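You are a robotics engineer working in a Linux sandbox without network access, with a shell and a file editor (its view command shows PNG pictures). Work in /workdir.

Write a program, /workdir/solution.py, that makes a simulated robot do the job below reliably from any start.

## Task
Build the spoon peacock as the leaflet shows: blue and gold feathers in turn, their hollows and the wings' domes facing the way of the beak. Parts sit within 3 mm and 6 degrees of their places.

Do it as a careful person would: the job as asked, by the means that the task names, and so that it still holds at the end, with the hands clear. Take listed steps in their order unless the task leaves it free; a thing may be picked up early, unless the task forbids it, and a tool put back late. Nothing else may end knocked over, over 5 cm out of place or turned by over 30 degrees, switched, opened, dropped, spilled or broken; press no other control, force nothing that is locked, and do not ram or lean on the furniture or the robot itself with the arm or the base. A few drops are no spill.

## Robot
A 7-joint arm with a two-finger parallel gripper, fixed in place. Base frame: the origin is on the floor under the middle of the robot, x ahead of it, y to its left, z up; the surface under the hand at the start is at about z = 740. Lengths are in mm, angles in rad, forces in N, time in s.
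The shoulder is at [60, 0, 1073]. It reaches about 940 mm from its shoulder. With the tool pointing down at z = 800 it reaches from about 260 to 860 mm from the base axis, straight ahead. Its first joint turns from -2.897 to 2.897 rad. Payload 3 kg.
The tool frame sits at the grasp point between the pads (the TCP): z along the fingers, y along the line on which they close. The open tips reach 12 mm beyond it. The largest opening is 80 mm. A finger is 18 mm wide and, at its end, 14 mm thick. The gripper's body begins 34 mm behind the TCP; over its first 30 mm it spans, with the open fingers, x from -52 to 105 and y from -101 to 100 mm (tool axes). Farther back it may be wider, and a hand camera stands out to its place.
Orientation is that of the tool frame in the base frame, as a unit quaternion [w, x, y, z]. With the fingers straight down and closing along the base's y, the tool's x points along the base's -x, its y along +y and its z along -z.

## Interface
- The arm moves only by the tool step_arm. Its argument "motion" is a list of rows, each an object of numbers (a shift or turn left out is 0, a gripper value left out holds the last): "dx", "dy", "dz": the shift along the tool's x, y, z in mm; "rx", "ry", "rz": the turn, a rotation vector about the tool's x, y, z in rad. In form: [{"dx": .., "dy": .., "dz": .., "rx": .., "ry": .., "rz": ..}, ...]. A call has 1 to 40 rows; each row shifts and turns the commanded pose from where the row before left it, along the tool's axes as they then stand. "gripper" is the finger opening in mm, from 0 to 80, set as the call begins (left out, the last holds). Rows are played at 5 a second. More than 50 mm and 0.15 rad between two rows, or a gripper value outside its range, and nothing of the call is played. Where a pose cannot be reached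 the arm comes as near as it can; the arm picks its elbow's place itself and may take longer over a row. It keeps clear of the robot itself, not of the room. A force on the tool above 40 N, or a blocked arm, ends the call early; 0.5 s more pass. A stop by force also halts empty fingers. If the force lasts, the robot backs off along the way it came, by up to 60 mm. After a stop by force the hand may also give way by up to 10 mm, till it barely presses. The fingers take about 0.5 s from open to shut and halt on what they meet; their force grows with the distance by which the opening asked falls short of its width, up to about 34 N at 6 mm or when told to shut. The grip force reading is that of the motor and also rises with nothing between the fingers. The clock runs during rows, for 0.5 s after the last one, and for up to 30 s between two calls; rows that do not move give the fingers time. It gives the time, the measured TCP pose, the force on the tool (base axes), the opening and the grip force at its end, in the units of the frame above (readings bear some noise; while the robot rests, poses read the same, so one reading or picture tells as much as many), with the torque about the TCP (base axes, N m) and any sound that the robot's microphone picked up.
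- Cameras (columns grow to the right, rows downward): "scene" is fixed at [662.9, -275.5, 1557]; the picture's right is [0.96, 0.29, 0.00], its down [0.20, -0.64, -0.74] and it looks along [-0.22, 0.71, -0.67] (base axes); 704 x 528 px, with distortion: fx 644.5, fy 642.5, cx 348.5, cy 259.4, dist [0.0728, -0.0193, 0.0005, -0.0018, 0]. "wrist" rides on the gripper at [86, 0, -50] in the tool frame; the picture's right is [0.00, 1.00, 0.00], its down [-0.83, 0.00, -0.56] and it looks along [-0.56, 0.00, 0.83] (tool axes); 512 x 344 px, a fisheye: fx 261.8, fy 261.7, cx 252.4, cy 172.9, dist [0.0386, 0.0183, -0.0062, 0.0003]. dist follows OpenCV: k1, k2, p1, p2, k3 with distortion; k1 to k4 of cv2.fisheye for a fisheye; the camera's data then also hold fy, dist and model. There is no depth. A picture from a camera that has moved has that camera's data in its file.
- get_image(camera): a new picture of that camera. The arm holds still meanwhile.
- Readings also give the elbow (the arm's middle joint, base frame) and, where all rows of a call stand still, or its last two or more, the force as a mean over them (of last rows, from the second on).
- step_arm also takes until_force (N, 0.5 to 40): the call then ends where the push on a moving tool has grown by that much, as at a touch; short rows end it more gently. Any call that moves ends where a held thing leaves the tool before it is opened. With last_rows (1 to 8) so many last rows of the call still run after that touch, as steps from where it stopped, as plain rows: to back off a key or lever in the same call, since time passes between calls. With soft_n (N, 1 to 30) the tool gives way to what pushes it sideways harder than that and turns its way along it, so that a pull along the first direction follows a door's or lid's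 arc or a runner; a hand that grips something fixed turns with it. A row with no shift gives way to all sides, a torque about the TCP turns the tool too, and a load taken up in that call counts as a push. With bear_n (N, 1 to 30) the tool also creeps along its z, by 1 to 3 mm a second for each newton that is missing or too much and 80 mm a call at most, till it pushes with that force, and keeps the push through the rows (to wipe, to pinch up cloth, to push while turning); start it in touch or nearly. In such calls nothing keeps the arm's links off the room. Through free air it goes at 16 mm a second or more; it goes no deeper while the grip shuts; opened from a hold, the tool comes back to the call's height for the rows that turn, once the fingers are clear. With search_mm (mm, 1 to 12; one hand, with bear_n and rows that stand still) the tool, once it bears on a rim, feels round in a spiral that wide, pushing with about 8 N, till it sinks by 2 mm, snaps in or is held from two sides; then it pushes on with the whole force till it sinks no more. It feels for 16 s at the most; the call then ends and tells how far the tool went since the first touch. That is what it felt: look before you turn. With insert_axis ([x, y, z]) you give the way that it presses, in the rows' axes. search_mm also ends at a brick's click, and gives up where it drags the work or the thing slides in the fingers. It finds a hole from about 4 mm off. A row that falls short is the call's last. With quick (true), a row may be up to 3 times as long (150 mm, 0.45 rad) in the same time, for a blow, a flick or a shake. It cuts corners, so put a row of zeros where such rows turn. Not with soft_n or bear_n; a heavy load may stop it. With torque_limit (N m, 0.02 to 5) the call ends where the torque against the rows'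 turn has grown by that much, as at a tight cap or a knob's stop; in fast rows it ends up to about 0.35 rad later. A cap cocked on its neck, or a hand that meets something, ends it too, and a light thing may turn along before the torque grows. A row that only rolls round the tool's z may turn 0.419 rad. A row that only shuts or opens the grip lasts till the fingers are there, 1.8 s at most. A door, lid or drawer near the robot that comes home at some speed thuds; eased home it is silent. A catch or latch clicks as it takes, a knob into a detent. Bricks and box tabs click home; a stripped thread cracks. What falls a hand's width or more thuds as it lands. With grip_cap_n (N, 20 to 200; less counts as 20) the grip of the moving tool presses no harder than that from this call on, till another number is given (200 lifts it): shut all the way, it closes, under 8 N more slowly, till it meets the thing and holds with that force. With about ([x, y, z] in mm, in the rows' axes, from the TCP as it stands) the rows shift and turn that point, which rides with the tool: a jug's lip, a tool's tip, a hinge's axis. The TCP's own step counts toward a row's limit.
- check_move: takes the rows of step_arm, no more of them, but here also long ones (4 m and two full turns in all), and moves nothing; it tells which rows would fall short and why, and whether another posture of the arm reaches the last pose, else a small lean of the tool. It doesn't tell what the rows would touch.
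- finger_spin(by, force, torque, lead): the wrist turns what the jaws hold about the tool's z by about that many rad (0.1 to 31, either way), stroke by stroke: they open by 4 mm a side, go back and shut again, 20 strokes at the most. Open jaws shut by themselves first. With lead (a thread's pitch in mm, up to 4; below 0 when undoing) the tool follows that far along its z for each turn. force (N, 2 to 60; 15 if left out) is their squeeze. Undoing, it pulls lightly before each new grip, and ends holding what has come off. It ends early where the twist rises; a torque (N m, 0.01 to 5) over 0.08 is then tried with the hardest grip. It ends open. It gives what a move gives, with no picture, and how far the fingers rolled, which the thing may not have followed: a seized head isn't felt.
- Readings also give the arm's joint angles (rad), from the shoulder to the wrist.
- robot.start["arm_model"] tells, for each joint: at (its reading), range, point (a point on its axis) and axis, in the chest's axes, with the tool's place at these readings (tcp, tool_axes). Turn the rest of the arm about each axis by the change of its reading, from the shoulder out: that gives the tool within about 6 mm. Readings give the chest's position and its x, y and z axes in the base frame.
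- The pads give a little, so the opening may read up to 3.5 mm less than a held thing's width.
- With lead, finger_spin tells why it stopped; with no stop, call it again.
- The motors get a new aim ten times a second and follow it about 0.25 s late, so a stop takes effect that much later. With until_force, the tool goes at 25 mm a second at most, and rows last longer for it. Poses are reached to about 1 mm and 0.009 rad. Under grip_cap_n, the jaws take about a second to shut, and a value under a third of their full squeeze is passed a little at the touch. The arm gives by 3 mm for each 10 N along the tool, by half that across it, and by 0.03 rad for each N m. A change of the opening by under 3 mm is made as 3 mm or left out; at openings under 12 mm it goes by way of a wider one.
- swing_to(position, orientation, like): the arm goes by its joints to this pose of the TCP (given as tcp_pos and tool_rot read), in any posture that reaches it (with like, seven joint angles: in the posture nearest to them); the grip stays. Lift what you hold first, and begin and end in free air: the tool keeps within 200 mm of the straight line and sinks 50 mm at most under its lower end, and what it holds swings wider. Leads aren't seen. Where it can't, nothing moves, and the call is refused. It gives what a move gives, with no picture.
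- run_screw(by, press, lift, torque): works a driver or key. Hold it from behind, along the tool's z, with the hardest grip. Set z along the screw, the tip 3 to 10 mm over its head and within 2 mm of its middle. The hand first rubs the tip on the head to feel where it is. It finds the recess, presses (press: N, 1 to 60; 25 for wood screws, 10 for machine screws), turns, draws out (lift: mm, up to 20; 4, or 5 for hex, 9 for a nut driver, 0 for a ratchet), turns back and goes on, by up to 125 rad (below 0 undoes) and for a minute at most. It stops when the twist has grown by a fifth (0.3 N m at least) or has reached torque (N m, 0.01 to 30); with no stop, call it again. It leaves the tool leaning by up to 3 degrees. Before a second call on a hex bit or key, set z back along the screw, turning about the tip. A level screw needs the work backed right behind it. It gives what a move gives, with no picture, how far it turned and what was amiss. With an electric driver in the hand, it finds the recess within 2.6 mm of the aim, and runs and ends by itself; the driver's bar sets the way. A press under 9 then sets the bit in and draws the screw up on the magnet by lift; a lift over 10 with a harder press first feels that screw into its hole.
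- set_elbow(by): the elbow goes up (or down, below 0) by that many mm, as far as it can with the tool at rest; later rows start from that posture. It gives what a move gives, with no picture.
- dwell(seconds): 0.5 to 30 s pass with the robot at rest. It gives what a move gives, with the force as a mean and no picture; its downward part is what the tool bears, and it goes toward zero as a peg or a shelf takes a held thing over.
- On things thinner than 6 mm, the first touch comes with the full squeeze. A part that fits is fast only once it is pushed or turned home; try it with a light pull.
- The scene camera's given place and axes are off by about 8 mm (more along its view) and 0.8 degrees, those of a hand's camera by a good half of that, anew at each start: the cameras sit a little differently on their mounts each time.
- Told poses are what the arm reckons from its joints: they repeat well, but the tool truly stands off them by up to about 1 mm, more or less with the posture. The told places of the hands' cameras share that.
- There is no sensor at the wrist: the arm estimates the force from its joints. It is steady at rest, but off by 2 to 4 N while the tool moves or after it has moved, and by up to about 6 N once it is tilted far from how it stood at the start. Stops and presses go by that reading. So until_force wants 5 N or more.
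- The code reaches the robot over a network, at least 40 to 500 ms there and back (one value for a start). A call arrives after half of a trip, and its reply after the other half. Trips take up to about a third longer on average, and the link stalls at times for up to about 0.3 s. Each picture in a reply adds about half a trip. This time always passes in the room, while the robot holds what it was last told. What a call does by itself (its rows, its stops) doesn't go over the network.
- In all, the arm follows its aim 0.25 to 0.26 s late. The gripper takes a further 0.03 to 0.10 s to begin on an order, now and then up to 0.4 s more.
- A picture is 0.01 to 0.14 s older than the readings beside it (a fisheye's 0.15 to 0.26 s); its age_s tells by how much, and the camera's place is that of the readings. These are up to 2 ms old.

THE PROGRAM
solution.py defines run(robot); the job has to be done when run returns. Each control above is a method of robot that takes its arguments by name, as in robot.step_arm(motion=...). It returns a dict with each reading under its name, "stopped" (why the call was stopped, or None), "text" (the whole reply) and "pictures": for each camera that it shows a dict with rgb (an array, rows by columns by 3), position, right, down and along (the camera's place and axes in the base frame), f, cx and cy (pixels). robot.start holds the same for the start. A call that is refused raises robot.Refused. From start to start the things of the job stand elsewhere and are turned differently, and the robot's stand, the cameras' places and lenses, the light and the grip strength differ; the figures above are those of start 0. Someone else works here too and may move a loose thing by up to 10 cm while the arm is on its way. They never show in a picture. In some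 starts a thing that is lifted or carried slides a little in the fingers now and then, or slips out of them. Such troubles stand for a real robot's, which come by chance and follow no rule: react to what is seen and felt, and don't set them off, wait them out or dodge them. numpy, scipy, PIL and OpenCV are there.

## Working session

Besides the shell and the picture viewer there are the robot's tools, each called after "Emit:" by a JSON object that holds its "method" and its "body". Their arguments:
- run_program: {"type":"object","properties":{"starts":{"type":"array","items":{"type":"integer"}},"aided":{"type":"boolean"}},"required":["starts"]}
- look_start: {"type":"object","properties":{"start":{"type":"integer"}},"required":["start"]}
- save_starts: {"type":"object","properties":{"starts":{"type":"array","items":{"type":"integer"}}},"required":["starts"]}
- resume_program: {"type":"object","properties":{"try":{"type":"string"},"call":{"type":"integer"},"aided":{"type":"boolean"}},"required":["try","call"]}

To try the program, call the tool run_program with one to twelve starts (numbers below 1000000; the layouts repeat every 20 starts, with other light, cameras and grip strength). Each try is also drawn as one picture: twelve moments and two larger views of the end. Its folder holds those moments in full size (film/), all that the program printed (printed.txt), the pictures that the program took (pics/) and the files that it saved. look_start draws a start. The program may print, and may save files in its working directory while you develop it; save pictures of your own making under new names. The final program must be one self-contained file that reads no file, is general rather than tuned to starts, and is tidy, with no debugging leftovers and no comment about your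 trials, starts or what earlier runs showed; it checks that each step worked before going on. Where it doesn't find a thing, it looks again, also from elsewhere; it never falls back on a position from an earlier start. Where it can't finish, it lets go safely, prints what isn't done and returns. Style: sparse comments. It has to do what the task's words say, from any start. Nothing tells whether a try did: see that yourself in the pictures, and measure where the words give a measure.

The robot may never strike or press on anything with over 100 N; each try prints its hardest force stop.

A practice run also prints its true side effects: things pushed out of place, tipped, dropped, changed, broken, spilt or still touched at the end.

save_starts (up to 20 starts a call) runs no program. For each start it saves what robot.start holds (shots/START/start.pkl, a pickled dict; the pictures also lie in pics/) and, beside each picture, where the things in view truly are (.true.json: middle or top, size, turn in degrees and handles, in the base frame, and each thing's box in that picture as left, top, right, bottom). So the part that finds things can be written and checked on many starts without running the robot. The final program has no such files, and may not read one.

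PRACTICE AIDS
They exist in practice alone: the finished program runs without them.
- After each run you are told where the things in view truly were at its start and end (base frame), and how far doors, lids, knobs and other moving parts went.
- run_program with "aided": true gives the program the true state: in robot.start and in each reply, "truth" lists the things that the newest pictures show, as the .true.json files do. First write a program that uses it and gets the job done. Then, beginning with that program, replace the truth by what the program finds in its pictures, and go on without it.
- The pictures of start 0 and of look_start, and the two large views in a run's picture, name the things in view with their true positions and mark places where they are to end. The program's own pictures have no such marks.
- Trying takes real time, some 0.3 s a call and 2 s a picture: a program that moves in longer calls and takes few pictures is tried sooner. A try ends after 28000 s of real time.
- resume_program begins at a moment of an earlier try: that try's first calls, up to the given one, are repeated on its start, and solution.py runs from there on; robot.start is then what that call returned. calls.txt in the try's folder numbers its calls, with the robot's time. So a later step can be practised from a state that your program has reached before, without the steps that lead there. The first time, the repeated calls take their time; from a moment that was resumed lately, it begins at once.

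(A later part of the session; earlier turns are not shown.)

```bash
cd /workdir && cat src/d_eye.py src/e_survey.py
```

```text
# ---------------------------------------------------------------- eye

DIRECTIONS = 8


def edge_kernels():
    v, u = np.mgrid[-4:5, -4:5]
    for angle in np.arange(DIRECTIONS) * np.pi / DIRECTIONS:
        across, along = u * np.cos(angle) + v * np.sin(angle), v * np.cos(angle) - u * np.sin(angle)
        kernel = across * np.exp(-across ** 2 / 1.3 - along ** 2 / 6)
        yield (kernel / (kernel * across).sum()).astype(np.float32)


def sample(image, pixels, method=cv2.INTER_LINEAR):
    grid = pixels.reshape(len(pixels), -1, 2).astype(np.float32)
    return cv2.remap(image, grid, None, method).reshape(pixels.shape[:-1] + image.shape[2:])


class Picture:
    """A picture of the wrist camera, with the tool's pose and opening at the time."""

    def __init__(self, data, tool, opening):
        self.lens, self.tool, self.opening = data, tool, opening
        self.rgb = data["rgb"].astype(np.float32)
        self.size = np.array(self.rgb.shape[1::-1])
        smooth = cv2.GaussianBlur(self.rgb, (0, 0), 0.6)
        self.gradient = cv2.Sobel(smooth, -1, 1, 0) / 8, cv2.Sobel(smooth, -1, 0, 1) / 8
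        power = np.array([cv2.transform(cv2.filter2D(self.rgb, -1, k) ** 2, np.ones((1, 3))) for k in edge_kernels()])
        self.noise = np.sqrt(np.quantile(power[:, ::4, ::4], 0.35))
        crosswise = np.roll(power, DIRECTIONS // 2, 0)
        peak = np.array([cv2.dilate(layer, np.ones((3, 3))) for layer in power])
        self.edgeness = power / (peak + crosswise + (3 * self.noise + 1) ** 2)

    def project(self, points):
        """Pixels of points in the camera's frame."""
        lens, radius = self.lens, np.hypot(points[..., 0], points[..., 1]) + 1e-9
        theta = np.minimum(np.arctan2(radius, points[..., 2]), 1.5)
        scale = theta * np.polyval(np.r_[lens["dist"][::-1], 1], theta ** 2) / radius
        return points[..., :2] * scale[..., None] * (lens["f"], lens["fy"]) + (lens["cx"], lens["cy"])

    def inside(self, pixels):
        return ((pixels > 5) & (pixels < self.size - 6)).all(-1)

    def snap(self, pixels, normals, reach):
        """Offset along each normal to the nearest strong edge, and how far to trust it."""
        offsets = np.arange(-reach - 0.5, reach + 0.6, 0.5)
        tangents = normals[:, ::-1] * (1, -1)
        grid = (pixels[:, None, None] + offsets[:, None, None] * normals[:, None, None]
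                + np.array([-1.2, 0, 1.2])[:, None] * tangents[:, None, None])
        slope = sum(sample(g, grid, cv2.INTER_CUBIC).mean(2) * n[:, None, None] for g, n in zip(self.gradient, normals.T))
        slope = np.linalg.norm(slope, axis=2)
        a, b, c = slope[:, :-2], slope[:, 1:-1], slope[:, 2:]
        merit = ((b >= a) & (b > c)) * np.sqrt(b) * np.exp(-(offsets[1:-1] / reach) ** 2)
        best = np.arange(len(pixels)), merit.argmax(1)
        a, b, c = a[best], b[best], c[best]
        offset = offsets[1:-1][best[1]] + np.clip(0.25 * (a - c) / np.minimum(a - 2 * b + c, -1e-6), -0.5, 0.5)
        return offset, (merit[best] > 0) * b ** 4 / (b ** 4 + (3 * self.noise + 1) ** 4)


class Sighting:
    """The edge points of a thing that should show in a picture."""

    def __init__(self, eye, picture, thing, spacing=2.0):
        self.picture, self.thing = picture, thing
        pose, shape = eye.seen_pose(picture, thing), thing.shape
        shown = shape.outline(inv(pose)[:3, 3])
        points = apply(pose, shape.points[shown])
        pixels = picture.project(points)
        along = picture.project(points + 0.1 * shape.tangents[shown] @ pose[:3, :3].T) - pixels
        length = 10 * np.linalg.norm(along, axis=1) * shape.lengths[shown] * picture.inside(pixels)
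        count = np.diff(np.cumsum(length) // spacing, prepend=0)
        keep = np.flatnonzero(count)
        keep = keep[~eye.hidden(picture, points[keep], thing)]
        self.local, self.weights = shape.points[shown[keep]], np.minimum(count[keep], 3)
        self.normals = unit(along[keep, ::-1] * (1, -1))
        self.direction = (np.arctan2(*self.normals.T[::-1]) / np.pi * DIRECTIONS).round().astype(int) % DIRECTIONS
        self.move(pose)

    def move(self, pose):
        self.points = apply(pose, self.local)
        self.pixels = self.picture.project(self.points)

    def jacobian(self, pivot):
        """Pixel motion for each unit of a twist in the pivot frame."""
        axes = pivot[:3, :3].T
        swing = np.radians(1) * np.cross(axes, (self.points - pivot[:3, 3])[:, None])
        motion = np.concatenate([np.broadcast_to(axes, swing.shape), swing], 1)
        return (self.picture.project(self.points[:, None] + 0.01 * motion) - self.pixels[:, None]) / 0.01

    def support(self, pixels):
        u, v = np.moveaxis(np.clip(pixels + 0.5, 0, self.picture.size - 1).astype(int), -1, 0)
        return self.picture.edgeness[self.direction, v, u] @ self.weights


class Eye:
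    """Fits the poses of things to the edges in pictures."""

    def __init__(self, robot, arm, room):
        self.robot, self.arm, self.room = robot, arm, room
        data = robot.start["pictures"]["wrist"]
        axes = Rotation.from_matrix(np.c_[data["right"], data["down"], data["along"]]).as_matrix()
        self.mount = inv(arm.pose) @ frame(axes, data["position"])
        self.doubt = 1.0
        self.finger = Shape([box(12, y, z) for y, z in
                             (((0.5, 18), (-9, 15)), ((3, 24), (-17, -8)), ((8, 31), (-36, -15)))], 3, 50)

    def look(self):
        return Picture(self.robot.get_image(camera="wrist")["pictures"]["wrist"], self.arm.pose, self.arm.opening)

    def seen_pose(self, picture, thing):
        """Pose of a thing in the frame of the camera when it took the picture."""
        return inv((self.arm.pose if thing.rides(self.arm) else picture.tool) @ self.mount) @ thing.pose

    def screens(self, picture, things):
        fingers = [(self.finger, inv(self.mount) @ rz(a) @ shift(y=picture.opening / 2)) for a in (0, 180)]
        return fingers + [(t.shape, self.seen_pose(picture, t)) for t in things]

    def hidden(self, picture, points, but=None):
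        hidden = np.zeros(len(points), bool)
        for shape, pose in self.screens(picture, [t for t in self.room.things if t is not but]):
            hidden |= shape.hides(apply(inv(pose), points), inv(pose)[:3, 3])
        return hidden

    def cover(self, picture, things):
        """Mask of the pixels that the things and the fingers take up."""
        mask = np.zeros(picture.rgb.shape[:2], np.uint8)
        for shape, pose in self.screens(picture, things):
            points = apply(pose, shape.points)
            for index in range(len(shape.faces)):
                ahead = points[(shape.owner == index) & (points[:, 2] > 0)]
                if len(ahead):
                    cv2.fillConvexPoly(mask, cv2.convexHull(picture.project(ahead).round().astype(np.int32)), 1)
        return cv2.dilate(mask, np.ones((5, 5)))

    def score(self, pictures, things):
        """The share of the expected edges that the pictures show."""
        sightings = [Sighting(self, p, t) for p in pictures for t in things]
        return sum(s.support(s.pixels) for s in sightings) / (sum(s.weights.sum() for s in sightings) + 10)

    def search(self, pictures, thing, slack, pivot=EYE):
        """Tries many poses within the slack (a twist's spread about the pivot) and takes the best."""
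        sightings = [Sighting(self, p, thing, 3.0) for p in pictures]
        total = sum(s.weights.sum() for s in sightings) + 10
        jacobians = [s.jacobian(self.seen_pose(s.picture, thing) @ pivot) * np.array(slack)[:, None] for s in sightings]
        random, elite = np.random.default_rng(0), np.zeros((1, 6))
        for count, spread in ((2500, 1.0), (1200, 0.4), (800, 0.2), (500, 0.1), (400, 0.04)):
            tries = elite[random.integers(len(elite), size=count)] + spread * random.normal(size=(count, 6))
            tries = np.vstack([elite, tries * np.sign(slack)])
            merit = sum(s.support(s.pixels + np.tensordot(tries, j, (1, 1))) for s, j in zip(sightings, jacobians))
            elite = tries[np.argsort(0.006 * (tries ** 2).sum(1) - merit / total)[:count // 60]]
        thing.local = thing.local @ pivot @ twist(elite[0] * slack) @ inv(pivot)

    def fit(self, pictures, slacks, search=True, mount_slack=0.0, reach=2.5):
        """Fits things, each within its (slack, pivot); with mount_slack also the camera's mount."""
        things = list(slacks)
        before = [t.local @ slacks[t][1] for t in things] + [self.mount] + [p.tool @ self.mount for p in pictures]
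        if search:
            for thing in things:
                self.search(pictures, thing, *slacks[thing])
        spread = np.concatenate([slacks[t][0] for t in things] + [np.repeat([4, 0.5], 3) * mount_slack]
                                + [np.repeat([0.15, 0.06], 3)] * len(pictures))
        stiffness = 1 / np.maximum(spread, 1e-4) ** 2
        wobble = np.zeros((len(pictures), 6))
        for reach in np.geomspace(reach, 1.5, 4 if reach < 3 else 7):
            now = [t.local @ slacks[t][1] for t in things] + [self.mount]
            drift = np.concatenate([untwist(inv(a) @ b) for a, b in zip(before, now)] + list(wobble))
            rows, offsets, trusts = [np.zeros((0, len(spread)))], [[]], [[]]
            for (k, picture), thing in itertools.product(enumerate(pictures), things):
                s = Sighting(self, picture, thing)
                if not len(s.pixels):
                    continue
                fixed = not thing.rides(self.arm)
                s.move(twist(-wobble[k] * fixed) @ self.seen_pose(picture, thing))
                columns = np.zeros((len(s.pixels), len(before), 6, 2))
                for i, other in enumerate(things):
                    if thing.rides(other):
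                        columns[:, i] = s.jacobian(self.seen_pose(picture, other) @ slacks[other][1])
                columns[:, len(things)] = -s.jacobian(EYE)
                columns[:, len(things) + 1 + k] = columns[:, len(things)] * fixed
                offset, trust = picture.snap(s.pixels, s.normals, reach)
                rows.append((columns * s.normals[:, None, None]).sum(3).reshape(len(offset), -1))
                offsets.append(offset)
                trusts.append(trust * s.weights)
            rows, offsets, trusts = map(np.concatenate, (rows, offsets, trusts))
            step = np.zeros(len(spread))
            for _ in range(4):
                weighted = rows.T * trusts / (1 + ((offsets - rows @ step) / (0.5 * reach)) ** 2) ** 2
                step = np.linalg.solve(weighted @ rows + np.diag(stiffness), weighted @ offsets - stiffness * drift)
            step = step.reshape(-1, 6)
            for thing, x in zip(things, step):
                thing.local = thing.local @ slacks[thing][1] @ twist(x) @ inv(slacks[thing][1])
            self.mount = self.mount @ twist(step[len(things)])
            wobble += step[len(things) + 1:]
        return [self.score(pictures, [t]) for t in things]


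# ---------------------------------------------------------------- finding things on the table

def level(reach, angle, sag=0.0):
    """Slack of a thing that stands on the table."""
    return (reach, reach, sag, sag / 5, sag / 5, angle), EYE


class Finder:
    """Lays pictures onto a level plane and matches templates there."""

    def __init__(self, eye, centre):
        self.eye, self.centre = eye, np.array(centre[:2])

    def plane(self, pictures, height, cell, feature):
        """A feature of the log colours over the plane, as the mean of the pictures that show each place."""
        steps = np.arange(-720, 721, cell)
        x, y = np.meshgrid(self.centre[0] + steps, self.centre[1] + steps)
        grid = np.dstack([x, y, np.full(x.shape, self.eye.room.table + height)])
        middle = np.linalg.norm(grid[..., :2] - self.centre, axis=2) < 300
        total, weight = np.zeros(x.shape), np.zeros(x.shape)
        for picture in pictures:
            points = apply(inv(picture.tool @ self.eye.mount), grid)
            pixels = picture.project(points)
            colours = np.log(sample(cv2.GaussianBlur(picture.rgb, (0, 0), cell / 4), pixels) + 8)
            free = sample(self.eye.cover(picture, self.eye.room.things), pixels, cv2.INTER_NEAREST) == 0
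            free &= picture.inside(pixels)
            if (free & middle).any():
                share = free / (points ** 2).sum(2) ** 2
                total += share * feature(colours, colours[free & middle])
                weight += share
        return grid, (total / np.maximum(weight, 1e-20)).astype(np.float32)

    @staticmethod
    def match(grid, feature, templates, count):
        """The best places for the templates: merit, place and which template."""
        best, which = np.full(feature.shape, -np.inf), np.zeros(feature.shape, int)
        for index, template in enumerate(templates):
            answer = cv2.filter2D(feature, -1, template.astype(np.float32))
            which[answer > best], best = index, np.maximum(best, answer)
        for _ in range(count):
            at = np.unravel_index(best.argmax(), best.shape)
            yield best[at], grid[at], which[at]
            best[np.linalg.norm(grid - grid[at], axis=2) < 50] = -np.inf

    def flat(self, grid, feature, inside, around, yaws, count):
        ring = around & ~inside
        template, middle = inside / inside.sum() - 0.6 * ring / ring.sum(), (len(inside) - 1) / 2
        turned = (cv2.warpAffine(template, cv2.getRotationMatrix2D((middle, middle), -yaw, 1), template.shape)
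                  for yaw in yaws)
        return [(merit, shift(*place[:2], self.eye.room.table) @ rz(yaws[index]))
                for merit, place, index in self.match(grid, feature, turned, count)]

    def boards(self, pictures, thing):
        """Likely poses of a wooden board, by its warm colour."""
        def warmth(colours, usual):
            return np.clip((colours @ (1, 0, -1) - np.quantile(usual @ (1, 0, -1), 0.3)) / 0.3 - 0.6, 0, 1)

        width, depth, height = thing.shape.corners[:8].max(0)
        x, y = np.abs(np.meshgrid(*[np.arange(-190, 191, 5)] * 2))
        found = self.flat(*self.plane(pictures, height, 5, warmth), (x < width) & (y < depth),
                          (x < width + 30) & (y < depth + 30), np.arange(0, 180, 3.0), 2)
        turns = (0, 90, 180, 270) if width - depth < 10 else (0, 180)
        return [(merit, pose @ rz(angle)) for merit, pose in found for angle in turns]

    def sheet(self, pictures):
        """The likeliest pose of the leaflet: white on its face, and not white beside it."""
        x, y = np.reshape(np.meshgrid((-245, -195, -100, 0, 100, 195, 245), (-25, 12, 70, 150, 280)), (2, -1))
        probes = np.c_[x, np.where(y > 0, y / 2, y), np.maximum(y, 0) * 0.866]
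        signs = np.where((abs(x) < 210) & (y > 0), 1, -1)
        maps = []
        for picture in pictures:
            light = cv2.morphologyEx(cv2.blur(picture.rgb.min(2), (3, 3)), cv2.MORPH_CLOSE, np.ones((9, 9)))
            white = np.clip(4 * np.log((light + 1) / (1.6 * np.quantile(light, 0.4) + 1)), -1, 1).astype(np.float32)
            maps.append(cv2.GaussianBlur(white * (self.eye.cover(picture, self.eye.room.things) == 0), (0, 0), 2))
        random, elite = np.random.default_rng(0), np.array([[*1.3 * self.centre, bearing(self.centre) - 90]])
        for count, spread in ((12000, 200), (3000, 50), (1500, 20), (1000, 8), (1000, 3)):
            tries = elite[random.integers(len(elite), size=count)] + random.normal(size=(count, 3)) * (spread, spread, spread / 8)
            turns = Rotation.from_euler("z", tries[:, 2:], degrees=True).as_matrix()
            points = probes @ turns.transpose(0, 2, 1) + (tries * (1, 1, 0) + (0, 0, self.eye.room.table))[:, None]
            merit = sum(sample(white, p.project(apply(inv(p.tool @ self.eye.mount), points))) @ signs
                        for p, white in zip(pictures, maps))
            elite = tries[np.argsort(-merit)[:count // 100]]
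        return [(1, shift(x, y, self.eye.room.table) @ rz(yaw)) for x, y, yaw in elite[:3]]

    @staticmethod
    def odd(colours):
        return colours - cv2.medianBlur((colours * 45).astype(np.uint8), 17) / 45

    def specks(self, pictures):
        """Places of small golden spots on the table."""
        def gold(colours, _):
            return np.clip(self.odd(colours) @ (0.7, 0.3, -1), 0, 0.5)

        radius = np.hypot(*np.mgrid[-12:13, -12:13])
        template = (radius < 2.5) / (radius < 2.5).sum() - 3 * (radius > 5) / (radius > 5).sum()
        found = list(self.match(*self.plane(pictures, 4, 2.5, gold), [template], 4))
        return [place for merit, place, _ in found if merit > 0.4 * found[0][0]]

    def strays(self, pictures, thing, rests, places, reach, height=0, cell=2.5):
        """Likely poses of a small thing that lies near one of the places in one of its resting poses."""
        def oddness(colours, _):
            odd = self.odd(colours)
            return np.clip(np.hypot(odd.mean(2) / 0.3, (odd[..., 0] - odd[..., 2]) / 0.25), 0, 1)

        poses, templates = [], []
        for rest, yaw in itertools.product(rests, np.arange(0, 360, 7.5)):
            pose = rz(yaw) @ rest
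            points = apply(pose, thing.shape.points)
            middle = (points.min(0) + points.max(0)) / 2 * (1, 1, 0)
            mask = np.zeros((81, 81), np.uint8)
            for index in range(len(thing.shape.faces)):
                corners = ((points - middle)[thing.shape.owner == index, :2] / cell + 40) * 8
                cv2.fillConvexPoly(mask, cv2.convexHull(corners.astype(np.int32)), 255, cv2.LINE_AA, 3)
            core = cv2.GaussianBlur(mask / 255, (0, 0), 0.7) ** 2
            halo = cv2.GaussianBlur(mask / 255, (0, 0), 6) * (cv2.dilate(mask, np.ones((5, 5))) == 0)
            poses.append(shift(*-middle) @ pose)
            templates.append(core / core.sum() - 2 * halo / halo.sum())
        grid, feature = self.plane(pictures, height + 4, cell, oddness)
        feature *= cKDTree(np.array(places)[:, :2]).query(grid[..., :2])[0] < reach
        return [(merit, shift(*place - (0, 0, 4)) @ poses[index])
                for merit, place, index in self.match(grid, feature, templates, 6)]
```

```bash
cd /workdir && cat src/f_parts.py src/g_job.py
```

```text
# ---------------------------------------------------------------- the kit

X, Y = EYE[:2, :3]

# How parts lie when they do not stand in a place.
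RESTS = {
    "fan": [rx(-90)], "feather": [rx(-90), rx(90)], "tube": [rx(-90)], "wing": [rx(-90), rx(90)], "crest": [rx(-90)],
    "neck": [ry(87.5) @ rz(-4.6), ry(-87.5) @ rz(4.6)],
    "body": [ry(80) @ rz(16), ry(-80) @ rz(-16), ry(68) @ rz(-35), ry(-68) @ rz(35), rx(-48), rx(48), rx(-125), rx(185)],
}

# Where lying parts can be pinched: the point, the closing line, the width and how far the fingers may pass the point.
PINCHES = {
    "fan": [((0, 0, -17), X, 14.6, 6)],
    "feather": [((0, 0, 78), X, 5.2, 4)],
    "tube": [((0, 0, 27), X, 11.5, 5)],
    "body": [((0, -21.9, 64), X, 12.5, 5), ((0, -21.9, 64), Y, 6.9, 5), ((0, 0, 36.2), X, 46.5, 10)],
    "wing": [((0, 0, 50), X, 36, 6), ((0, 0, 18), X, 8, 4)],
    "neck": [((0, -4, 97), Y, 6.8, 5), ((0, 4.3, 58), Y, 2, 4), ((0, 0, 11), Y, 2.2, 4)],
    "crest": [((0, 0, 46), X, 27, 4), ((0, 0, 22), X, 8, 4)],
}


class Place:
    """Where a part goes in along its -z: how deep, how far past home to aim, how far it is left to drop."""

    def __init__(self, owner, local, depth, push=1, drop=0):
        self.owner, self.local, self.depth, self.push, self.drop = owner, local, depth, push, drop

    @property
    def pose(self):
        return self.local if self.owner is None else self.owner.pose @ self.local


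class Grip:
    """The tool's pose on a part, the part's width there and the opening to come with."""

    def __init__(self, pose, width, opening, cost=0.0, thin=False):
        self.pose, self.width, self.opening, self.cost, self.thin = pose, width, opening, cost, thin


def make_grips(kind):
    def fanned(point, yaws, leans, width, opening, liked=0, tilt=0):
        return [Grip(shift(*point) @ rx(tilt) @ hand((0, 0, 0), yaw, lean), width, opening, abs(lean - liked) / 40)
                for yaw in yaws for lean in leans]

    return {
        "plinth": fanned((0, -16, 68), (90, -90), (0,), 30, 50),
        "fan": fanned((0, 0, 38), (0, 180), (0, -15, 15, -30, -45, -58), 7.6, 24),
        "feather": fanned((0, 2.65, 116), (0, 180), (0, -15, 15, -30), 6.7, 26, tilt=1.7),
        "tube": fanned((0, 0, 33), (-90, -70, -110, -50, -130), (20, 10, 30), 11.4, 24, 20),
        "body": fanned((0, -21.9, 66), (-90,), (15, 25, 5), 12.5, 26, 15),
        "wing": fanned((0, -1, 60), (-90,), (30, 40), 34.6, 41, 30) + fanned((0, -1, 62.5), (-90,), (22,), 34, 41, 30)
        + fanned((0, -3.7, 60), (0, 180), (0,), 8.5, 24),
        "neck": fanned((0, -4, 100), (-90,), (30, 20, 40), 12.5, 26, 30)
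        + fanned((0, -4, 100), (-90, 90), (0,), 12.5, 26, 30),
        "crest": fanned((0, 0, 31), (0, 180), (0, -15, 15), 2.4, 16),
    }[kind]


class Part(Thing):
    """A part of the peacock. While it stands in a place, rest is how it was last known to sit there."""

    def __init__(self, name, shapes, home, seat, lean):
        self.kind = name.split()[-1]
        super().__init__(name, shapes[self.kind])
        self.home, self.seat, self.grips = home, seat, make_grips(self.kind)
        self.tip = np.array([0, 0, self.shape.corners[:, 2].min()])
        self.pivot = shift(*self.tip) @ shift(z=8)
        self.play = {"fan": 0.25, "tube": 0.4, "body": 0.7}.get(self.kind, 1.7)
        self.place = self.rest = self.down = None
        if home:
            self.stand(home, rx(lean))

    def stand(self, place, lean=EYE):
        self.place, self.parent = place, place.owner
        self.local = self.rest = place.local @ self.pivot @ lean @ inv(self.pivot)
        self.grips = make_grips(self.kind)

    def lie(self, room):
        """Notes that the part lies loose, and works out the grips that its bed allows."""
        self.rest_on(None)
        self.place, self.grips = None, make_grips(self.kind)
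        for rank, (point, axis, width, depth) in enumerate(PINCHES[self.kind]):
            point, closing = apply(self.pose, point), self.pose[:3, :3] @ axis
            if abs(closing[2]) > 0.6:
                continue
            down = unit(closing * closing[2] - (0, 0, 1))
            beside = point + np.outer(np.linspace(-1, 1, 9), closing) * (width / 2 + 20)
            room_below = (beside[:, 2] - room.ground(beside)).min() / -down[2] - 1
            corner = frame(np.c_[np.cross(closing, down), closing, down], point + down * min(depth, room_below))
            for flip, lean in itertools.product((0, 180), (0, 25, 38, 46)):
                pose = inv(self.pose) @ corner @ rz(flip) @ ry(lean) @ shift(9.5 * np.sign(lean), 0, -12)
                self.grips.append(Grip(pose, width, min(width + 13, 79), rank / 4, room_below < 2))

    def offset(self, place):
        """Where the part is, as a twist from its home in that place."""
        return untwist(inv(place.pose @ self.pivot) @ self.pose @ self.pivot)


def make_parts(shapes, block, rack, plinth):
    """The parts in the leaflet's order."""
    def part(name, home, seat, lean=0.0):
        parts.append(Part(name, shapes, home, seat, lean))
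        return parts[-1]

    parts = []
    fan = part("fan", Place(block, shift(45, 70, 50), 28), Place(plinth, shift(0, 38, 68), 28, 12))
    for colour, y, slots in (("gold", -40, zip((-50, 0, 50), (-36, 0, 36))),
                             ("blue", 40, zip((-75, -25, 25, 75), (-54, -18, 18, 54)))):
        for x, angle in slots:
            part(f"{colour} feather", Place(rack, shift(x, y, 4), 16), Place(fan, ry(angle) @ shift(z=34), 20), -3.15)
    for x, side in ((20, -1), (70, 1)):
        part("tube", Place(block, shift(x, 5, 20), 7), Place(plinth, shift(12 * side, -16, 28), 52, 0, 36))
    body = part("body", Place(block, shift(-65, 50, 20), 10), Place(plinth, shift(0, -16, 62), 18, 3))
    for x, side in ((-20, 1), (-75, -1)):
        part("wing", Place(block, shift(x, -70, 4), 16),
             Place(body, shift(28.3 * side, 12.1, 62.5) @ ry(45 * side) @ shift(z=-17), 17), 2.5)
    neck = part("neck", None, Place(body, shift(0, -21.9, 53), 17, 3))
    part("crest", Place(block, shift(30, -70, 4), 16), Place(neck, shift(0, -4, 87), 15, 2), 1.5)
    return parts


# ---------------------------------------------------------------- the job

TABLE = 740.0


class Job:
    def __init__(self, robot):
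        shapes = make_shapes()
        self.room = Room(TABLE)
        self.arm = Arm(robot, self.room)
        self.eye = Eye(robot, self.arm, self.room)
        self.block, self.rack, self.plinth, self.leaflet = (
            Thing(name, shapes[name]) for name in ("block", "rack", "plinth", "leaflet"))
        self.parts = make_parts(shapes, self.block, self.rack, self.plinth)
        self.neck = self.parts[-2]
        self.stale, self.surveys, self.parked = True, 0, None
        slots = [(self.block, 80, -70)] + [(p.place.owner, *p.place.local[:2, 3]) for p in self.parts
                                          if p.kind in ("feather", "wing", "crest")]
        self.slots = [Place(owner, shift(x, y, 4) @ rz(angle), 16, 1, 4) for owner, x, y in slots for angle in (0, 180)]
        camera = robot.start["pictures"]["scene"]
        ahead = camera["position"] + camera["along"] * (TABLE - camera["position"][2]) / camera["along"][2]
        self.finder = Finder(self.eye, 620 * unit(ahead[:2]))

    def group(self, thing):
        return [thing] + [p for p in self.parts if p is not thing and p.rides(thing)]

    def slack(self, thing, scale=1.0):
        if thing is self.leaflet:
            return np.multiply((8, 3, 1, 0.5, 0.2, 1.2), scale), EYE
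        if thing.parent is self.arm:
            return np.multiply((0.6, 0.5, 0.6, 1.2, 0.6, 0.7), scale), inv(thing.local)
        if isinstance(thing, Part) and thing.place:
            return np.multiply((0.25, 0.25, 0.3) + (thing.play,) * 3, scale), thing.pivot
        if isinstance(thing, Part):
            pivot = shift(*apply(thing.pose, thing.shape.middle)) @ rz(bearing(thing.pose[:, 2]))
            return np.multiply((1.5, 1.5, 0.2, 1.5, 0.25, 1.5), scale), inv(thing.pose) @ pivot
        return level(2 * scale, scale, 0.3)

    # ------------------------------------------------------------ looking

    def usable(self, poses, gap=25, spare=0.15):
        """Which of the poses the arm reaches with room to spare."""
        poses = np.array(poses)
        q, room = self.arm.chain.postures(poses)
        joints = self.arm.chain.forward(q)[2]
        cloud = self.room.cloud(self.arm.carried())
        return (room > spare) & (self.room.clearance(poses, self.arm.opening, cloud, joints, self.arm.load()) > gap)

    def view(self, point, distance, yaw, lean):
        """The tool's pose for a look at the point; at yaw 0 the camera is on the robot's side."""
        tool = hand((0, 0, 0), bearing(point) + 180 + yaw, lean)
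        camera = tool @ self.eye.mount
        return shift(*(point - camera[:3, 3] - distance * camera[:3, 2])) @ tool

    def look_at(self, point, distance, angles, gap=25):
        pictures = []
        for yaw, lean in angles:
            poses = [self.view(point, distance + more, yaw * share, lean + back)
                     for share in (1, 0.5) for more in (0, 40, 80, 140) for back in (0, 15, 30)]
            for pose in itertools.compress(poses, self.usable(poses, gap)):
                self.arm.travel(pose)
                pictures.append(self.eye.look())
                break
        return pictures

    def sweep(self, rings):
        arm, pictures = self.arm, []
        arm.go(raised(arm.aim, max(0, TABLE + 400 - arm.aim[2, 3])))
        way = np.sign(bearing(self.finder.centre) - bearing(arm.aim[:2, 3])) or 1
        for reach, lean, angles in rings:
            for angle in angles:
                arm.travel(rz(bearing(self.finder.centre) + way * angle) @ hand((reach, 0, TABLE + 400), 180, lean))
                pictures.append(self.eye.look())
            way = -way
        return pictures

    def choose(self, pictures, thing, candidates, scale=3):
        """Takes the candidate pose whose edges show best."""
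        group, results = self.group(thing), []
        self.room.things += group
        for merit, thing.pose in candidates:
            if merit > 0.7 * candidates[0][0]:
                self.eye.fit(pictures, {thing: self.slack(thing, scale)})
                results.append((merit + np.mean([self.eye.score(pictures, [t]) for t in group]), thing.pose))
        thing.pose = max(results, key=lambda result: result[0])[1]

    def survey(self):
        """Finds the boards and the leaflet."""
        self.surveys += 1
        aside = (0, 8, -8)[self.surveys % 3 - 1]
        rings = (520, -24, np.add((-45, -15, 15, 45), aside)), (700, -10, np.add((-32, 0, 32), aside))
        pictures, known = self.sweep(rings), self.room.things[:]
        self.room.things[:] = self.arm.carried()
        boards = [self.block, self.rack, self.plinth]
        for k, board in enumerate(boards):
            self.choose(pictures, board, self.finder.boards(pictures, board))
            self.eye.fit(pictures, {b: self.slack(b, 3) for b in boards[:k + 1]}, False, self.eye.doubt, 5)
        self.choose(pictures, self.leaflet, self.finder.sheet(pictures), 2)
        if known:
            self.room.things[:] = [t for t in self.room.things if t in known or not isinstance(t, Part)]
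        return pictures

    def calibrate(self):
        """Finds how the camera sits on the hand, from close looks at the block and the plinth."""
        pictures, slacks = [], {}
        for board in (self.block, self.plinth):
            pictures += self.look_at(apply(board.pose, (0, 0, 45)), 215, ((-60, 0), (0, -30), (80, 0), (0, 10)))
            slacks[board] = self.slack(board, 2)
        self.eye.fit(pictures, slacks, False, 1.0, 10)
        slacks.update({p: self.slack(p) for p in self.parts if p.parent is self.block})
        if min(self.eye.fit(pictures, slacks, False, 1.0)[:2]) < 0.5:
            raise Moved("the boards are not where they seemed to be")
        self.eye.doubt = 0.0

    def refit(self, pictures, thing, scale=1.0, slacks=()):
        """Fits a thing, and what bears it, where it was last seen."""
        stack = thing.stack()
        for part in stack[1:]:
            part.local = part.rest
        scores = self.eye.fit(pictures, {**{t: self.slack(t, scale) for t in stack}, **dict(slacks)})
        if scores[0] < (0.25 if isinstance(stack[0], Part) else 0.4):
            raise Moved(f"the {stack[0].name} is not where it was")
        return scores[len(stack) - 1]

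    def study(self, thing):
        """Measures a standing thing and what it stands on, from two sides. Returns how well it showed."""
        middle = apply(thing.pose, (thing.shape.corners.min(0) + thing.shape.corners.max(0)) / 2)
        pictures = self.look_at(middle, 185, ((-40, 0), (40, 10)))
        if thing.parent is None:
            return self.refit(pictures, thing, 1.5)
        spread, pivot = self.slack(thing, 1.3)
        spread[2], results = 2, []
        for height in np.arange(0, thing.place.depth, 7):
            thing.stand(thing.place, shift(z=height))
            results.append((self.refit(pictures, thing, 1, {thing: (spread, pivot)}) - 0.06 * np.sign(height), thing.local))
        score, thing.rest = max(results, key=lambda result: result[0])
        thing.local = thing.rest
        return score

    def find(self, part, pictures):
        things = self.room.things
        for place in [part.seat] + self.perches(part):
            last, offset = part.pose, part.offset(place)
            if np.hypot(*offset[:2]) < 25 and offset[2] < place.depth + 100 and np.linalg.norm(offset[3:]) < 40:
                part.stand(place)
                things.append(part)
                if self.study(part) > 0.4:
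                    return
                things.remove(part)
                part.parent, part.local, part.place = None, last, None
        spots = self.finder.specks(pictures) if pictures else [apply(part.pose, part.shape.middle) * (1, 1, 0) + (0, 0, TABLE)]
        for spot in spots:
            close = self.look_at(spot, 200, ((0, -30), (50, -10), (-50, -10)))
            rests = [self.room.settled(part.shape, shift(-900) @ rest, 0) for rest in RESTS[part.kind]]
            results = []
            for merit, part.pose in self.finder.strays(close, part, [shift(900, 0, -TABLE) @ r for r in rests], [spot], 70, 0, 1.5):
                results.append((self.eye.fit(close, {part: self.slack(part, 3)})[0], merit, part.pose))
            score, _, part.pose = max(results, key=lambda result: result[0] + result[1])
            if score > 0.35:
                part.lie(self.room)
                things.append(part)
                return
        raise Moved(f"the {part.name} was not found")

    def take_stock(self):
        """Finds whatever is not known to be where it was."""
        pictures = []
        if self.stale or self.plinth not in self.room.things:
            pictures = self.survey()
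            if self.eye.doubt:
                self.calibrate()
            self.stale = False
        for part in self.parts:
            if part not in self.room.things:
                self.find(part, pictures)
```

```bash
cd /workdir && cat src/h_plan.py src/i_handle.py
```

```text
    # ------------------------------------------------------------ planning

    def rate(self, thing, pose, lift, grips):
        """How well each grip suits the thing at this pose, from which it leaves by lift; 0 if not at all."""
        goals = np.array([[pose @ g.pose, pose @ g.pose @ shift(z=-45), shift(*lift) @ pose @ g.pose] for g in grips])
        cloud = self.room.cloud(self.group(thing))
        cloud = cloud[np.linalg.norm(cloud - pose[:3, 3], axis=1) < 480]
        merits = np.zeros(len(grips))
        gaps = [self.room.clearance(poses, g.opening, cloud).min() for poses, g in zip(goals, grips)]
        clear = np.flatnonzero(np.array(gaps) > 0.3)
        if len(clear):
            q, room = self.arm.chain.postures(goals[clear].reshape(-1, 4, 4))
            joints = self.arm.chain.forward(q)[2]
            whole = np.ptp(q[:, 6].reshape(-1, 3), axis=1) < 1.5
            for k, spare, points in zip(clear, room.reshape(-1, 3).min(1) * whole, joints[::3]):
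                if spare > 0.08 and self.room.clearance(goals[k, :1], grips[k].opening, cloud, points[None])[0] > 0.3:
                    merits[k] = min(spare / 0.5, 1) * (0.5 + min(gaps[k] / 16, 0.5)) / (1 + 0.5 * grips[k].cost)
        return merits

    def rate_at(self, part, place=None):
        pose = part.pose if place is None else place.pose @ shift(z=place.drop)
        place = place or part.place
        lift = pose[:3, 2] * (place.depth + 10) if place and place.depth else (0, 0, 25)
        return self.rate(part, pose, lift, part.grips)

    def free_spots(self, skip, reach):
        """Points among the things on the table that have nothing within reach."""
        corners = [apply(t.pose, t.shape.corners) for t in (self.block, self.rack, self.plinth)]
        corners.append(apply(self.leaflet.pose, [(-210, 0, 0), (210, 0, 0)]))
        planes = ConvexHull(np.vstack(corners)[:, :2]).equations
        spots = np.mgrid[-400:401:20, -500:501:20].reshape(2, -1).T + self.plinth.pose[:2, 3]
        gaps = cKDTree(self.room.cloud(skip)[:, :2]).query(spots)[0]
        return spots[((spots @ planes[:, :2].T + planes[:, 2]).max(1) < -20) & (gaps > reach)]

    def plan(self, part):
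        """The grip and the next place for a part: its seat, else a perch or a bed from which it gets there."""
        here = np.eye(len(part.grips))[-1] if self.arm.held is part else self.rate_at(part)
        onward = self.rate_at(part, part.seat)
        options = [(here * onward, part.seat)]
        for places in (self.perches, self.beds):
            if max(merits.max() for merits, _ in options) < 0.08:
                stages = [(self.rate_at(part, place), place) for place in places(part)]
                stages = [(merits * 0.7 * np.sqrt((merits * onward).max()), place) for merits, place in stages]
                onward = np.max([merits for merits, _ in stages] + [onward], axis=0)
                options += [(here * merits, place) for merits, place in stages]
        merits, place = max(options, key=lambda option: option[0].max())
        if not merits.any():
            raise Trouble(f"no grip suits the {part.name}")
        return part.grips[merits.argmax()], place

    def perches(self, part):
        """Free places in the holders where the part can stand."""
        if part.kind in ("fan", "tube", "body"):
            home = part.home
            return [Place(home.owner, home.local @ rz(angle), home.depth, 1, max(0, home.depth - 11)) for angle in (0, 180)]
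        taken = [p.pose[:3, 3] for p in self.parts if p is not part]
        return [slot for slot in self.slots if np.linalg.norm(taken - slot.pose[:3, 3], axis=1).min() > 15]

    def beds(self, part):
        """Places on the boards and the table where the part could lie as it does now."""
        if part.place:
            return []
        spots = self.free_spots([part], 35)
        spots = spots[np.argsort(np.abs(np.linalg.norm(spots, axis=1) - 560))]
        chosen = [board.pose[:2, 3] for board in (self.rack, self.block)]
        for spot in spots:
            if len(chosen) < 8 and np.linalg.norm(chosen - spot, axis=1).min() > 55:
                chosen.append(spot)
        rest = max(RESTS[part.kind], key=lambda rest: rest[2, :3] @ part.pose[2, :3])
        points = apply(rest, part.shape.skin)
        rest = shift(*-(points.min(0) + points.max(0))[:2] / 2, 3 - points[:, 2].min()) @ rest
        cloud, places = cKDTree(self.room.cloud([part])), []
        for spot, angle in itertools.product(chosen, range(0, 360, 40)):
            pose = shift(*spot, self.room.ground(np.array([[*spot, 0]]))[0]) @ rz(angle) @ rest
            points = apply(pose, part.shape.skin)
            if np.ptp(self.room.ground(points)) == 0 and cloud.query(points + (0, 0, 10))[0].min() > 10:
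                places.append(Place(None, pose, 0))
        return places

    def foresee(self, part):
        """Ratings of the part's grips where it waits and at its seat, once the parts before it are in."""
        states = [(p, p.parent, p.local) for p in self.parts[:self.parts.index(part)]]
        for earlier, _, _ in states:
            earlier.parent, earlier.local = earlier.seat.owner, earlier.seat.local
        ratings = self.rate_at(part), self.rate_at(part, part.seat)
        for earlier, parent, local in states:
            earlier.parent, earlier.local = parent, local
        return ratings

    def suits(self, part, least):
        here, there = self.foresee(part)
        return there.max() > least and (here.max() > least / 3 or not part.place and self.rate_at(part).any())

    def plinth_way(self, goal):
        """A grip and poses that take the plinth to the goal, just above the table."""
        plinth, start = self.plinth, self.plinth.pose
        cloud = self.room.cloud([plinth])
        low = cloud[(cloud[:, 2] < TABLE + 45) & (np.linalg.norm(cloud - start[:3, 3], axis=1) < 450)]
        ends = shift(*(goal - start)[:3, 3]) @ start, shift(*(start - goal)[:3, 3]) @ goal
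        for via in (goal,) + ends:
            way = [start] + line(start, via, 8, 4) + line(via, goal, 8, 4)
            gaps = [np.linalg.norm(np.maximum(np.abs(apply(inv(pose), low)[:, :2]) - (70, 55), 0), axis=1).min()
                    for pose in way]
            if min(gaps) < min(6, gaps[0] - 0.3) or gaps[-1] < 10:
                continue
            for grip in make_grips("plinth"):
                poses = np.array(way[::3] + [goal]) @ grip.pose
                q, room = self.arm.chain.postures(poses)
                if (room.min() > 0.15 and np.abs(np.diff(q[:, 6])).max() < 1
                        and self.room.clearance(poses, grip.opening, cloud).min() > 5):
                    return grip, way

    def plinth_plan(self):
        """A grip and a way to where the plinth faces the robot with room for the hand; None if it is there."""
        plinth, start = self.plinth, self.plinth.pose
        options = [(0.0, start)] if unit(start[:2, 1]) @ unit(start[:2, 3]) > 0.8 else []
        for spot, angle in itertools.product([start[:2, 3], *self.free_spots([plinth], 66)], (-8, 8, -24, 24)):
            reach = np.linalg.norm(spot)
            cost = np.linalg.norm(spot - start[:2, 3]) + abs(angle + 3) + 2 * max(0, abs(reach - 620) - 70)
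            options.append((cost, shift(*spot, start[2, 3]) @ rz(bearing(spot) - 90 + angle)))
        options = [goal for _, goal in sorted(options, key=lambda option: option[0])[:160]]
        checks = self.parts[::-1]
        for least, goal in itertools.product((0.3, 0.12), options):
            way = None if goal is start else self.plinth_way(goal)
            if way or goal is start:
                plinth.pose = goal
                hindrance = next((part for part in checks if not self.suits(part, least)), None)
                plinth.pose = start
                if hindrance is None:
                    return way
                checks.sort(key=lambda part: part is not hindrance)
        raise Trouble("there is no room for the peacock")

    def parking(self, part):
        """A grip, and a place on the table where the part can still be reached when its turn comes."""
        start, here, best = part.pose, self.rate_at(part), (0, None, None)
        middle = apply(start, part.shape.corners.mean(0))[:2]
        spots = self.free_spots([part], 62)
        away = np.linalg.norm(spots - self.plinth.pose[:2, 3], axis=1).clip(0, 240)
        for spot in spots[np.argsort(np.abs(np.linalg.norm(spots, axis=1) - 560) / 3 - away)[:40:4]]:
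            for angle in range(0, 360, 45):
                part.pose = shift(*spot) @ rz(angle) @ shift(*-middle) @ start
                merits = here * self.rate_at(part) * self.foresee(part)[0].max()
                if merits.max() > best[0]:
                    best = merits.max(), part.grips[merits.argmax()], Place(None, raised(part.pose, 3), 0)
            if best[0] > 0.1:
                break
        part.pose = start
        if not best[0]:
            raise Trouble(f"there is no place to lay the {part.name} aside")
        return best[1:]

    # ------------------------------------------------------------ handling

    def righted(self, thing, grip):
        """The pose that the jaws give a part with play: it keeps only its turn about their line."""
        if not isinstance(thing, Part) or not thing.place:
            return thing.pose
        offset, closing = thing.offset(thing.place), grip.pose[:3, 1]
        offset[3:] = closing * (closing @ offset[3:])
        return thing.place.pose @ thing.pivot @ twist(offset) @ inv(thing.pivot)

    def take(self, thing, grip):
        """Looks from above, looks again from close, and closes the fingers on the thing."""
        arm = self.arm

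        def before(distance):
            return self.righted(thing, grip) @ grip.pose @ shift(z=-distance)

        top = max(apply(t.pose, t.shape.corners)[:, 2].max() for t in self.group(thing.stack()[0]))
        if abs(arm.opening - grip.opening) > 2.5:
            arm.grip(grip.opening)
        above = [raised(before(30), max(15, top + 35 - before(30)[2, 3])), raised(before(30), 15), before(45)]
        arm.travel(next(itertools.compress(above, self.usable(above, 8, 0.05)), above[-1]))
        pictures = [self.eye.look()]
        self.refit(pictures, thing)
        if arm.go(before(30), step=15, until_force=10):
            pictures.append(self.eye.look())
            self.refit(pictures, thing)
            if arm.creep([before(distance) for distance in (10, 0)], tolerance=0.7):
                if grip.thin:
                    arm.go(raised(arm.aim, -2.2))
                thing.pose = self.righted(thing, grip)
                if arm.seize(thing, grip.width):
                    thing.local = twist(untwist(thing.local @ grip.pose) * (1, 0, 1, 0, 1, 0)) @ inv(grip.pose)
                    return
                arm.grip(grip.opening)
        arm.go(arm.aim @ shift(z=-40), step=15)
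        if isinstance(thing, Part):
            self.room.things.remove(thing)
        raise Moved(f"the fingers did not get hold of the {thing.name}")

    def pick(self, part, grip):
        """Takes the part and draws it out of its place; lets go again if the holder does not stay behind."""
        arm, place = self.arm, part.place
        self.take(part, grip)
        start, part.place = arm.aim, None
        part.grips.append(Grip(inv(part.local), grip.width, grip.opening))
        part.down = -arm.pose[2, :3]
        arm.go(shift(*(place.pose[:3, 2] * (place.depth + 8) if place else (0, 0, 25))) @ start, step=4)
        try:
            if place:
                self.refit([self.eye.look()], place.owner)
        except Moved:
            arm.go(start, step=4, until_force=10)
            self.let_go(part, place)
            raise

    def let_go(self, part, place):
        self.arm.go(self.arm.pose)
        self.arm.release(part.grips[-1].opening, place.owner)
        if place.depth:
            part.stand(place)
        else:
            part.pose = self.room.settled(part.shape, part.pose, 10)
            part.lie(self.room)
        self.arm.go(self.arm.aim @ shift(z=-45), step=15)

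    def lay(self, part, place):
        goal = place.pose @ inv(part.local)
        self.arm.travel(raised(goal, 25))
        self.arm.go(raised(goal, -2), step=5, until_force=8)
        self.let_go(part, place)
        self.room.things.remove(part)

    def fit_held(self, picture, part, handicap):
        """Fits the part in the fingers, also as if it had slid downward. Returns the slide that fits best."""
        start, results = part.local, []
        down = unit((part.down - self.arm.pose[2, :3]) * (1, 0, 1))
        for slide in (0, 4, 8, 12, 17):
            part.local = shift(*down * slide) @ start
            spread = np.array((0.6, 0.5, 0.6, 1.2, 0.6, 0.7)) + np.array((1.6, 0.4, 0.8, 1, 0.2, 0.2)) * np.sign(slide)
            score = self.eye.fit([picture], {part: (spread, inv(part.local))})[0]
            results.append((score - handicap * np.sign(slide), slide, part.local))
        _, slide, part.local = max(results, key=lambda result: result[0])
        return slide

    def inspect(self, part):
        """Measures how the part sits in the fingers, with the white leaflet behind it."""
        arm, sheet = self.arm, self.leaflet.pose
        tip = apply(part.local, part.tip)
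        options = []
        for x, height, lean, distance in itertools.product((-130, -60, 0, 60, 130), (70, 120), (0, 15, 30), (60, 110, 170)):
            tool = sheet @ hand((0, 0, 0), -90, lean)
            sight = tool[:3, :3] @ unit(tip - self.eye.mount[:3, 3])
            spot = apply(sheet, (x, height / np.tan(np.radians(60)), height))
            tool = shift(*(spot - distance * sight - apply(tool, tip))) @ tool
            options.append((distance + abs(x) / 3 + np.linalg.norm(tool[:3, 3] - self.plinth.pose[:3, 3]) / 4, tool))
        poses = [tool for _, tool in sorted(options, key=lambda option: option[0])]
        pose = next(itertools.compress(poses, self.usable(poses, 26)), None)
        if pose is None:
            raise Trouble("no place before the leaflet is in reach")
        arm.travel(pose)
        pictures = [self.eye.look()]
        for step in ((13, 4, 18), (-13, 12, 34)):
            arm.go(shift(*(sheet[:3, :3] @ step)) @ pose)
            pictures.append(self.eye.look())
        # The print moves from picture to picture and the part does not, so the brightest of them wipes the print out.
        blank = Picture({**pictures[0].lens, "rgb": np.max([p.rgb for p in pictures], axis=0)}, arm.pose, arm.opening)
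        if self.fit_held(blank, part, 0.02):
            self.eye.fit([blank], {part: self.slack(part)})
        part.grips[-1].pose, arm.width = inv(part.local), arm.opening

    def insert(self, part, place, miss):
        """Brings the part over its place by eye and pushes it in; after misses it aims a little to the sides."""
        arm, measured = self.arm, part.local
        sight = unit(apply(measured, part.tip) - self.eye.mount[:3, 3])
        guess = shift(*sight * (0, 0, 3, -3, 6, -6)[miss % 6]) @ measured

        def over(height):
            return place.pose @ shift(z=height) @ inv(guess)

        arm.travel(over(place.depth + 28))
        pictures = [self.eye.look()]
        self.refit(pictures, place.owner)
        slid = abs(arm.opening - arm.width) > 0.35 or miss < 2 and self.fit_held(pictures[0], part, 0.07)
        part.local = guess
        if slid:
            raise Trouble(f"the {part.name} seems to have slid in the fingers")
        if arm.go(over(place.depth + 11), until_force=10):
            self.refit(pictures + [self.eye.look()], place.owner)
            if arm.creep([over(place.depth + gap) for gap in (5.5, 1.5)], apply(guess, part.tip)) and self.push(part, place):
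                return self.let_go(part, place)
        self.withdraw(part, place)
        part.local = measured
        raise Trouble(f"the {part.name} did not go in")

    def push(self, part, place):
        """Pushes the held part in by stages, and watches whether the place gives way. Returns whether it is in."""
        arm, height = self.arm, part.offset(place)[2]
        for stage in range(3):
            goal = place.depth - 7 if height > place.depth - 2 else place.drop - place.push
            arm.go(shift(*place.pose[:3, 2] * (goal - height)) @ arm.aim, step=3, until_force=12 + 1.5 * place.push)
            try:
                self.refit([self.eye.look()], place.owner, 1.5)
            except Moved:
                self.withdraw(part, place)
                raise
            height = part.offset(place)[2]
            if not place.drop + 1.5 < height < place.depth - 2:
                break
        return height < place.drop + 2.5

    def withdraw(self, part, place):
        rise = max(10, place.depth + 14 - part.offset(place)[2])
        self.arm.go(shift(*place.pose[:3, 2] * rise) @ self.arm.aim, step=6)

    def press(self, part):
        """Takes a part that stands too high in its seat and pushes it home."""
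        grip = part.grips[(self.rate_at(part) * self.rate_at(part, part.seat)).argmax()]
        self.take(part, grip)
        part.grips.append(grip)
        self.push(part, Place(part.seat.owner, part.seat.local, part.seat.depth + 20, part.seat.push + 1))
        self.let_go(part, part.seat)

    def set_plinth(self):
        arm, plinth = self.arm, self.plinth
        for _ in range(3):
            plan = self.plinth_plan()
            if plan is None:
                return self.study(plinth)
            grip, way = plan
            self.take(plinth, grip)
            poses = [raised(pose, 7) @ grip.pose for pose in way]
            arm.go(poses[0], step=3)
            there = arm.play(poses[::2] + poses[-1:] * 2)
            arm.go(raised(arm.aim, -7), step=2)
            arm.release(grip.opening, None)
            plinth.pose = shift(*plinth.pose[:2, 3], way[0][2, 3]) @ rz(bearing(plinth.pose[:, 0]))
            arm.go(raised(arm.aim, 50))
            self.study(plinth)
            if there:
                return
        raise Trouble("the plinth could not be turned")

    # ------------------------------------------------------------ the steps

    def prepare(self):
        """Turns the plinth toward the robot, and lays the neck aside if the tail would grow over it."""
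        for run in (slice(1, 4), slice(4, 8)):
            self.parts[run] = sorted(self.parts[run], key=lambda p: np.linalg.norm((p.pose - self.plinth.pose)[:2, 3]))
        if self.arm.held is None:
            self.set_plinth()
            if not self.neck.place and self.foresee(self.neck)[0].max() < 0.15:
                grip, self.parked = self.parking(self.neck)
                self.pick(self.neck, grip)
        if self.arm.held is self.neck:
            self.lay(self.neck, self.parked)

    def seated(self, part):
        return part in self.room.things and part.place is part.seat and part.offset(part.seat)[2] < 2

    def advance(self, part, misses):
        """Takes the part one place further."""
        if part.place is part.seat:
            self.press(part)
        else:
            if self.arm.held is not part:
                grip, place = self.plan(part)
                self.pick(part, grip)
                if not place.depth:
                    return self.lay(part, place)
            self.inspect(part)
            place = self.plan(part)[1]
            if not place.depth:
                return self.lay(part, place)
            self.insert(part, place, misses)
        if self.study(part) < 0.3:
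            self.room.things.remove(part)
            raise Trouble(f"the {part.name} is not where it was put")

    def attempt(self, step, *arguments):
        """Runs a step once everything has been found; returns whether it worked."""
        try:
            self.take_stock()
            step(*arguments)
            return True
        except Trouble as trouble:
            print(trouble)
            self.stale |= isinstance(trouble, Moved)
            return False

    def build(self):
        if not any(self.attempt(self.prepare) for _ in range(5)):
            return
        for part in self.parts:
            misses = 0
            for _ in range(14):
                if not self.seated(part):
                    misses = (misses + 1) * (not self.attempt(self.advance, part, misses)) * (self.arm.held is part)
            if not self.seated(part):
                return
```

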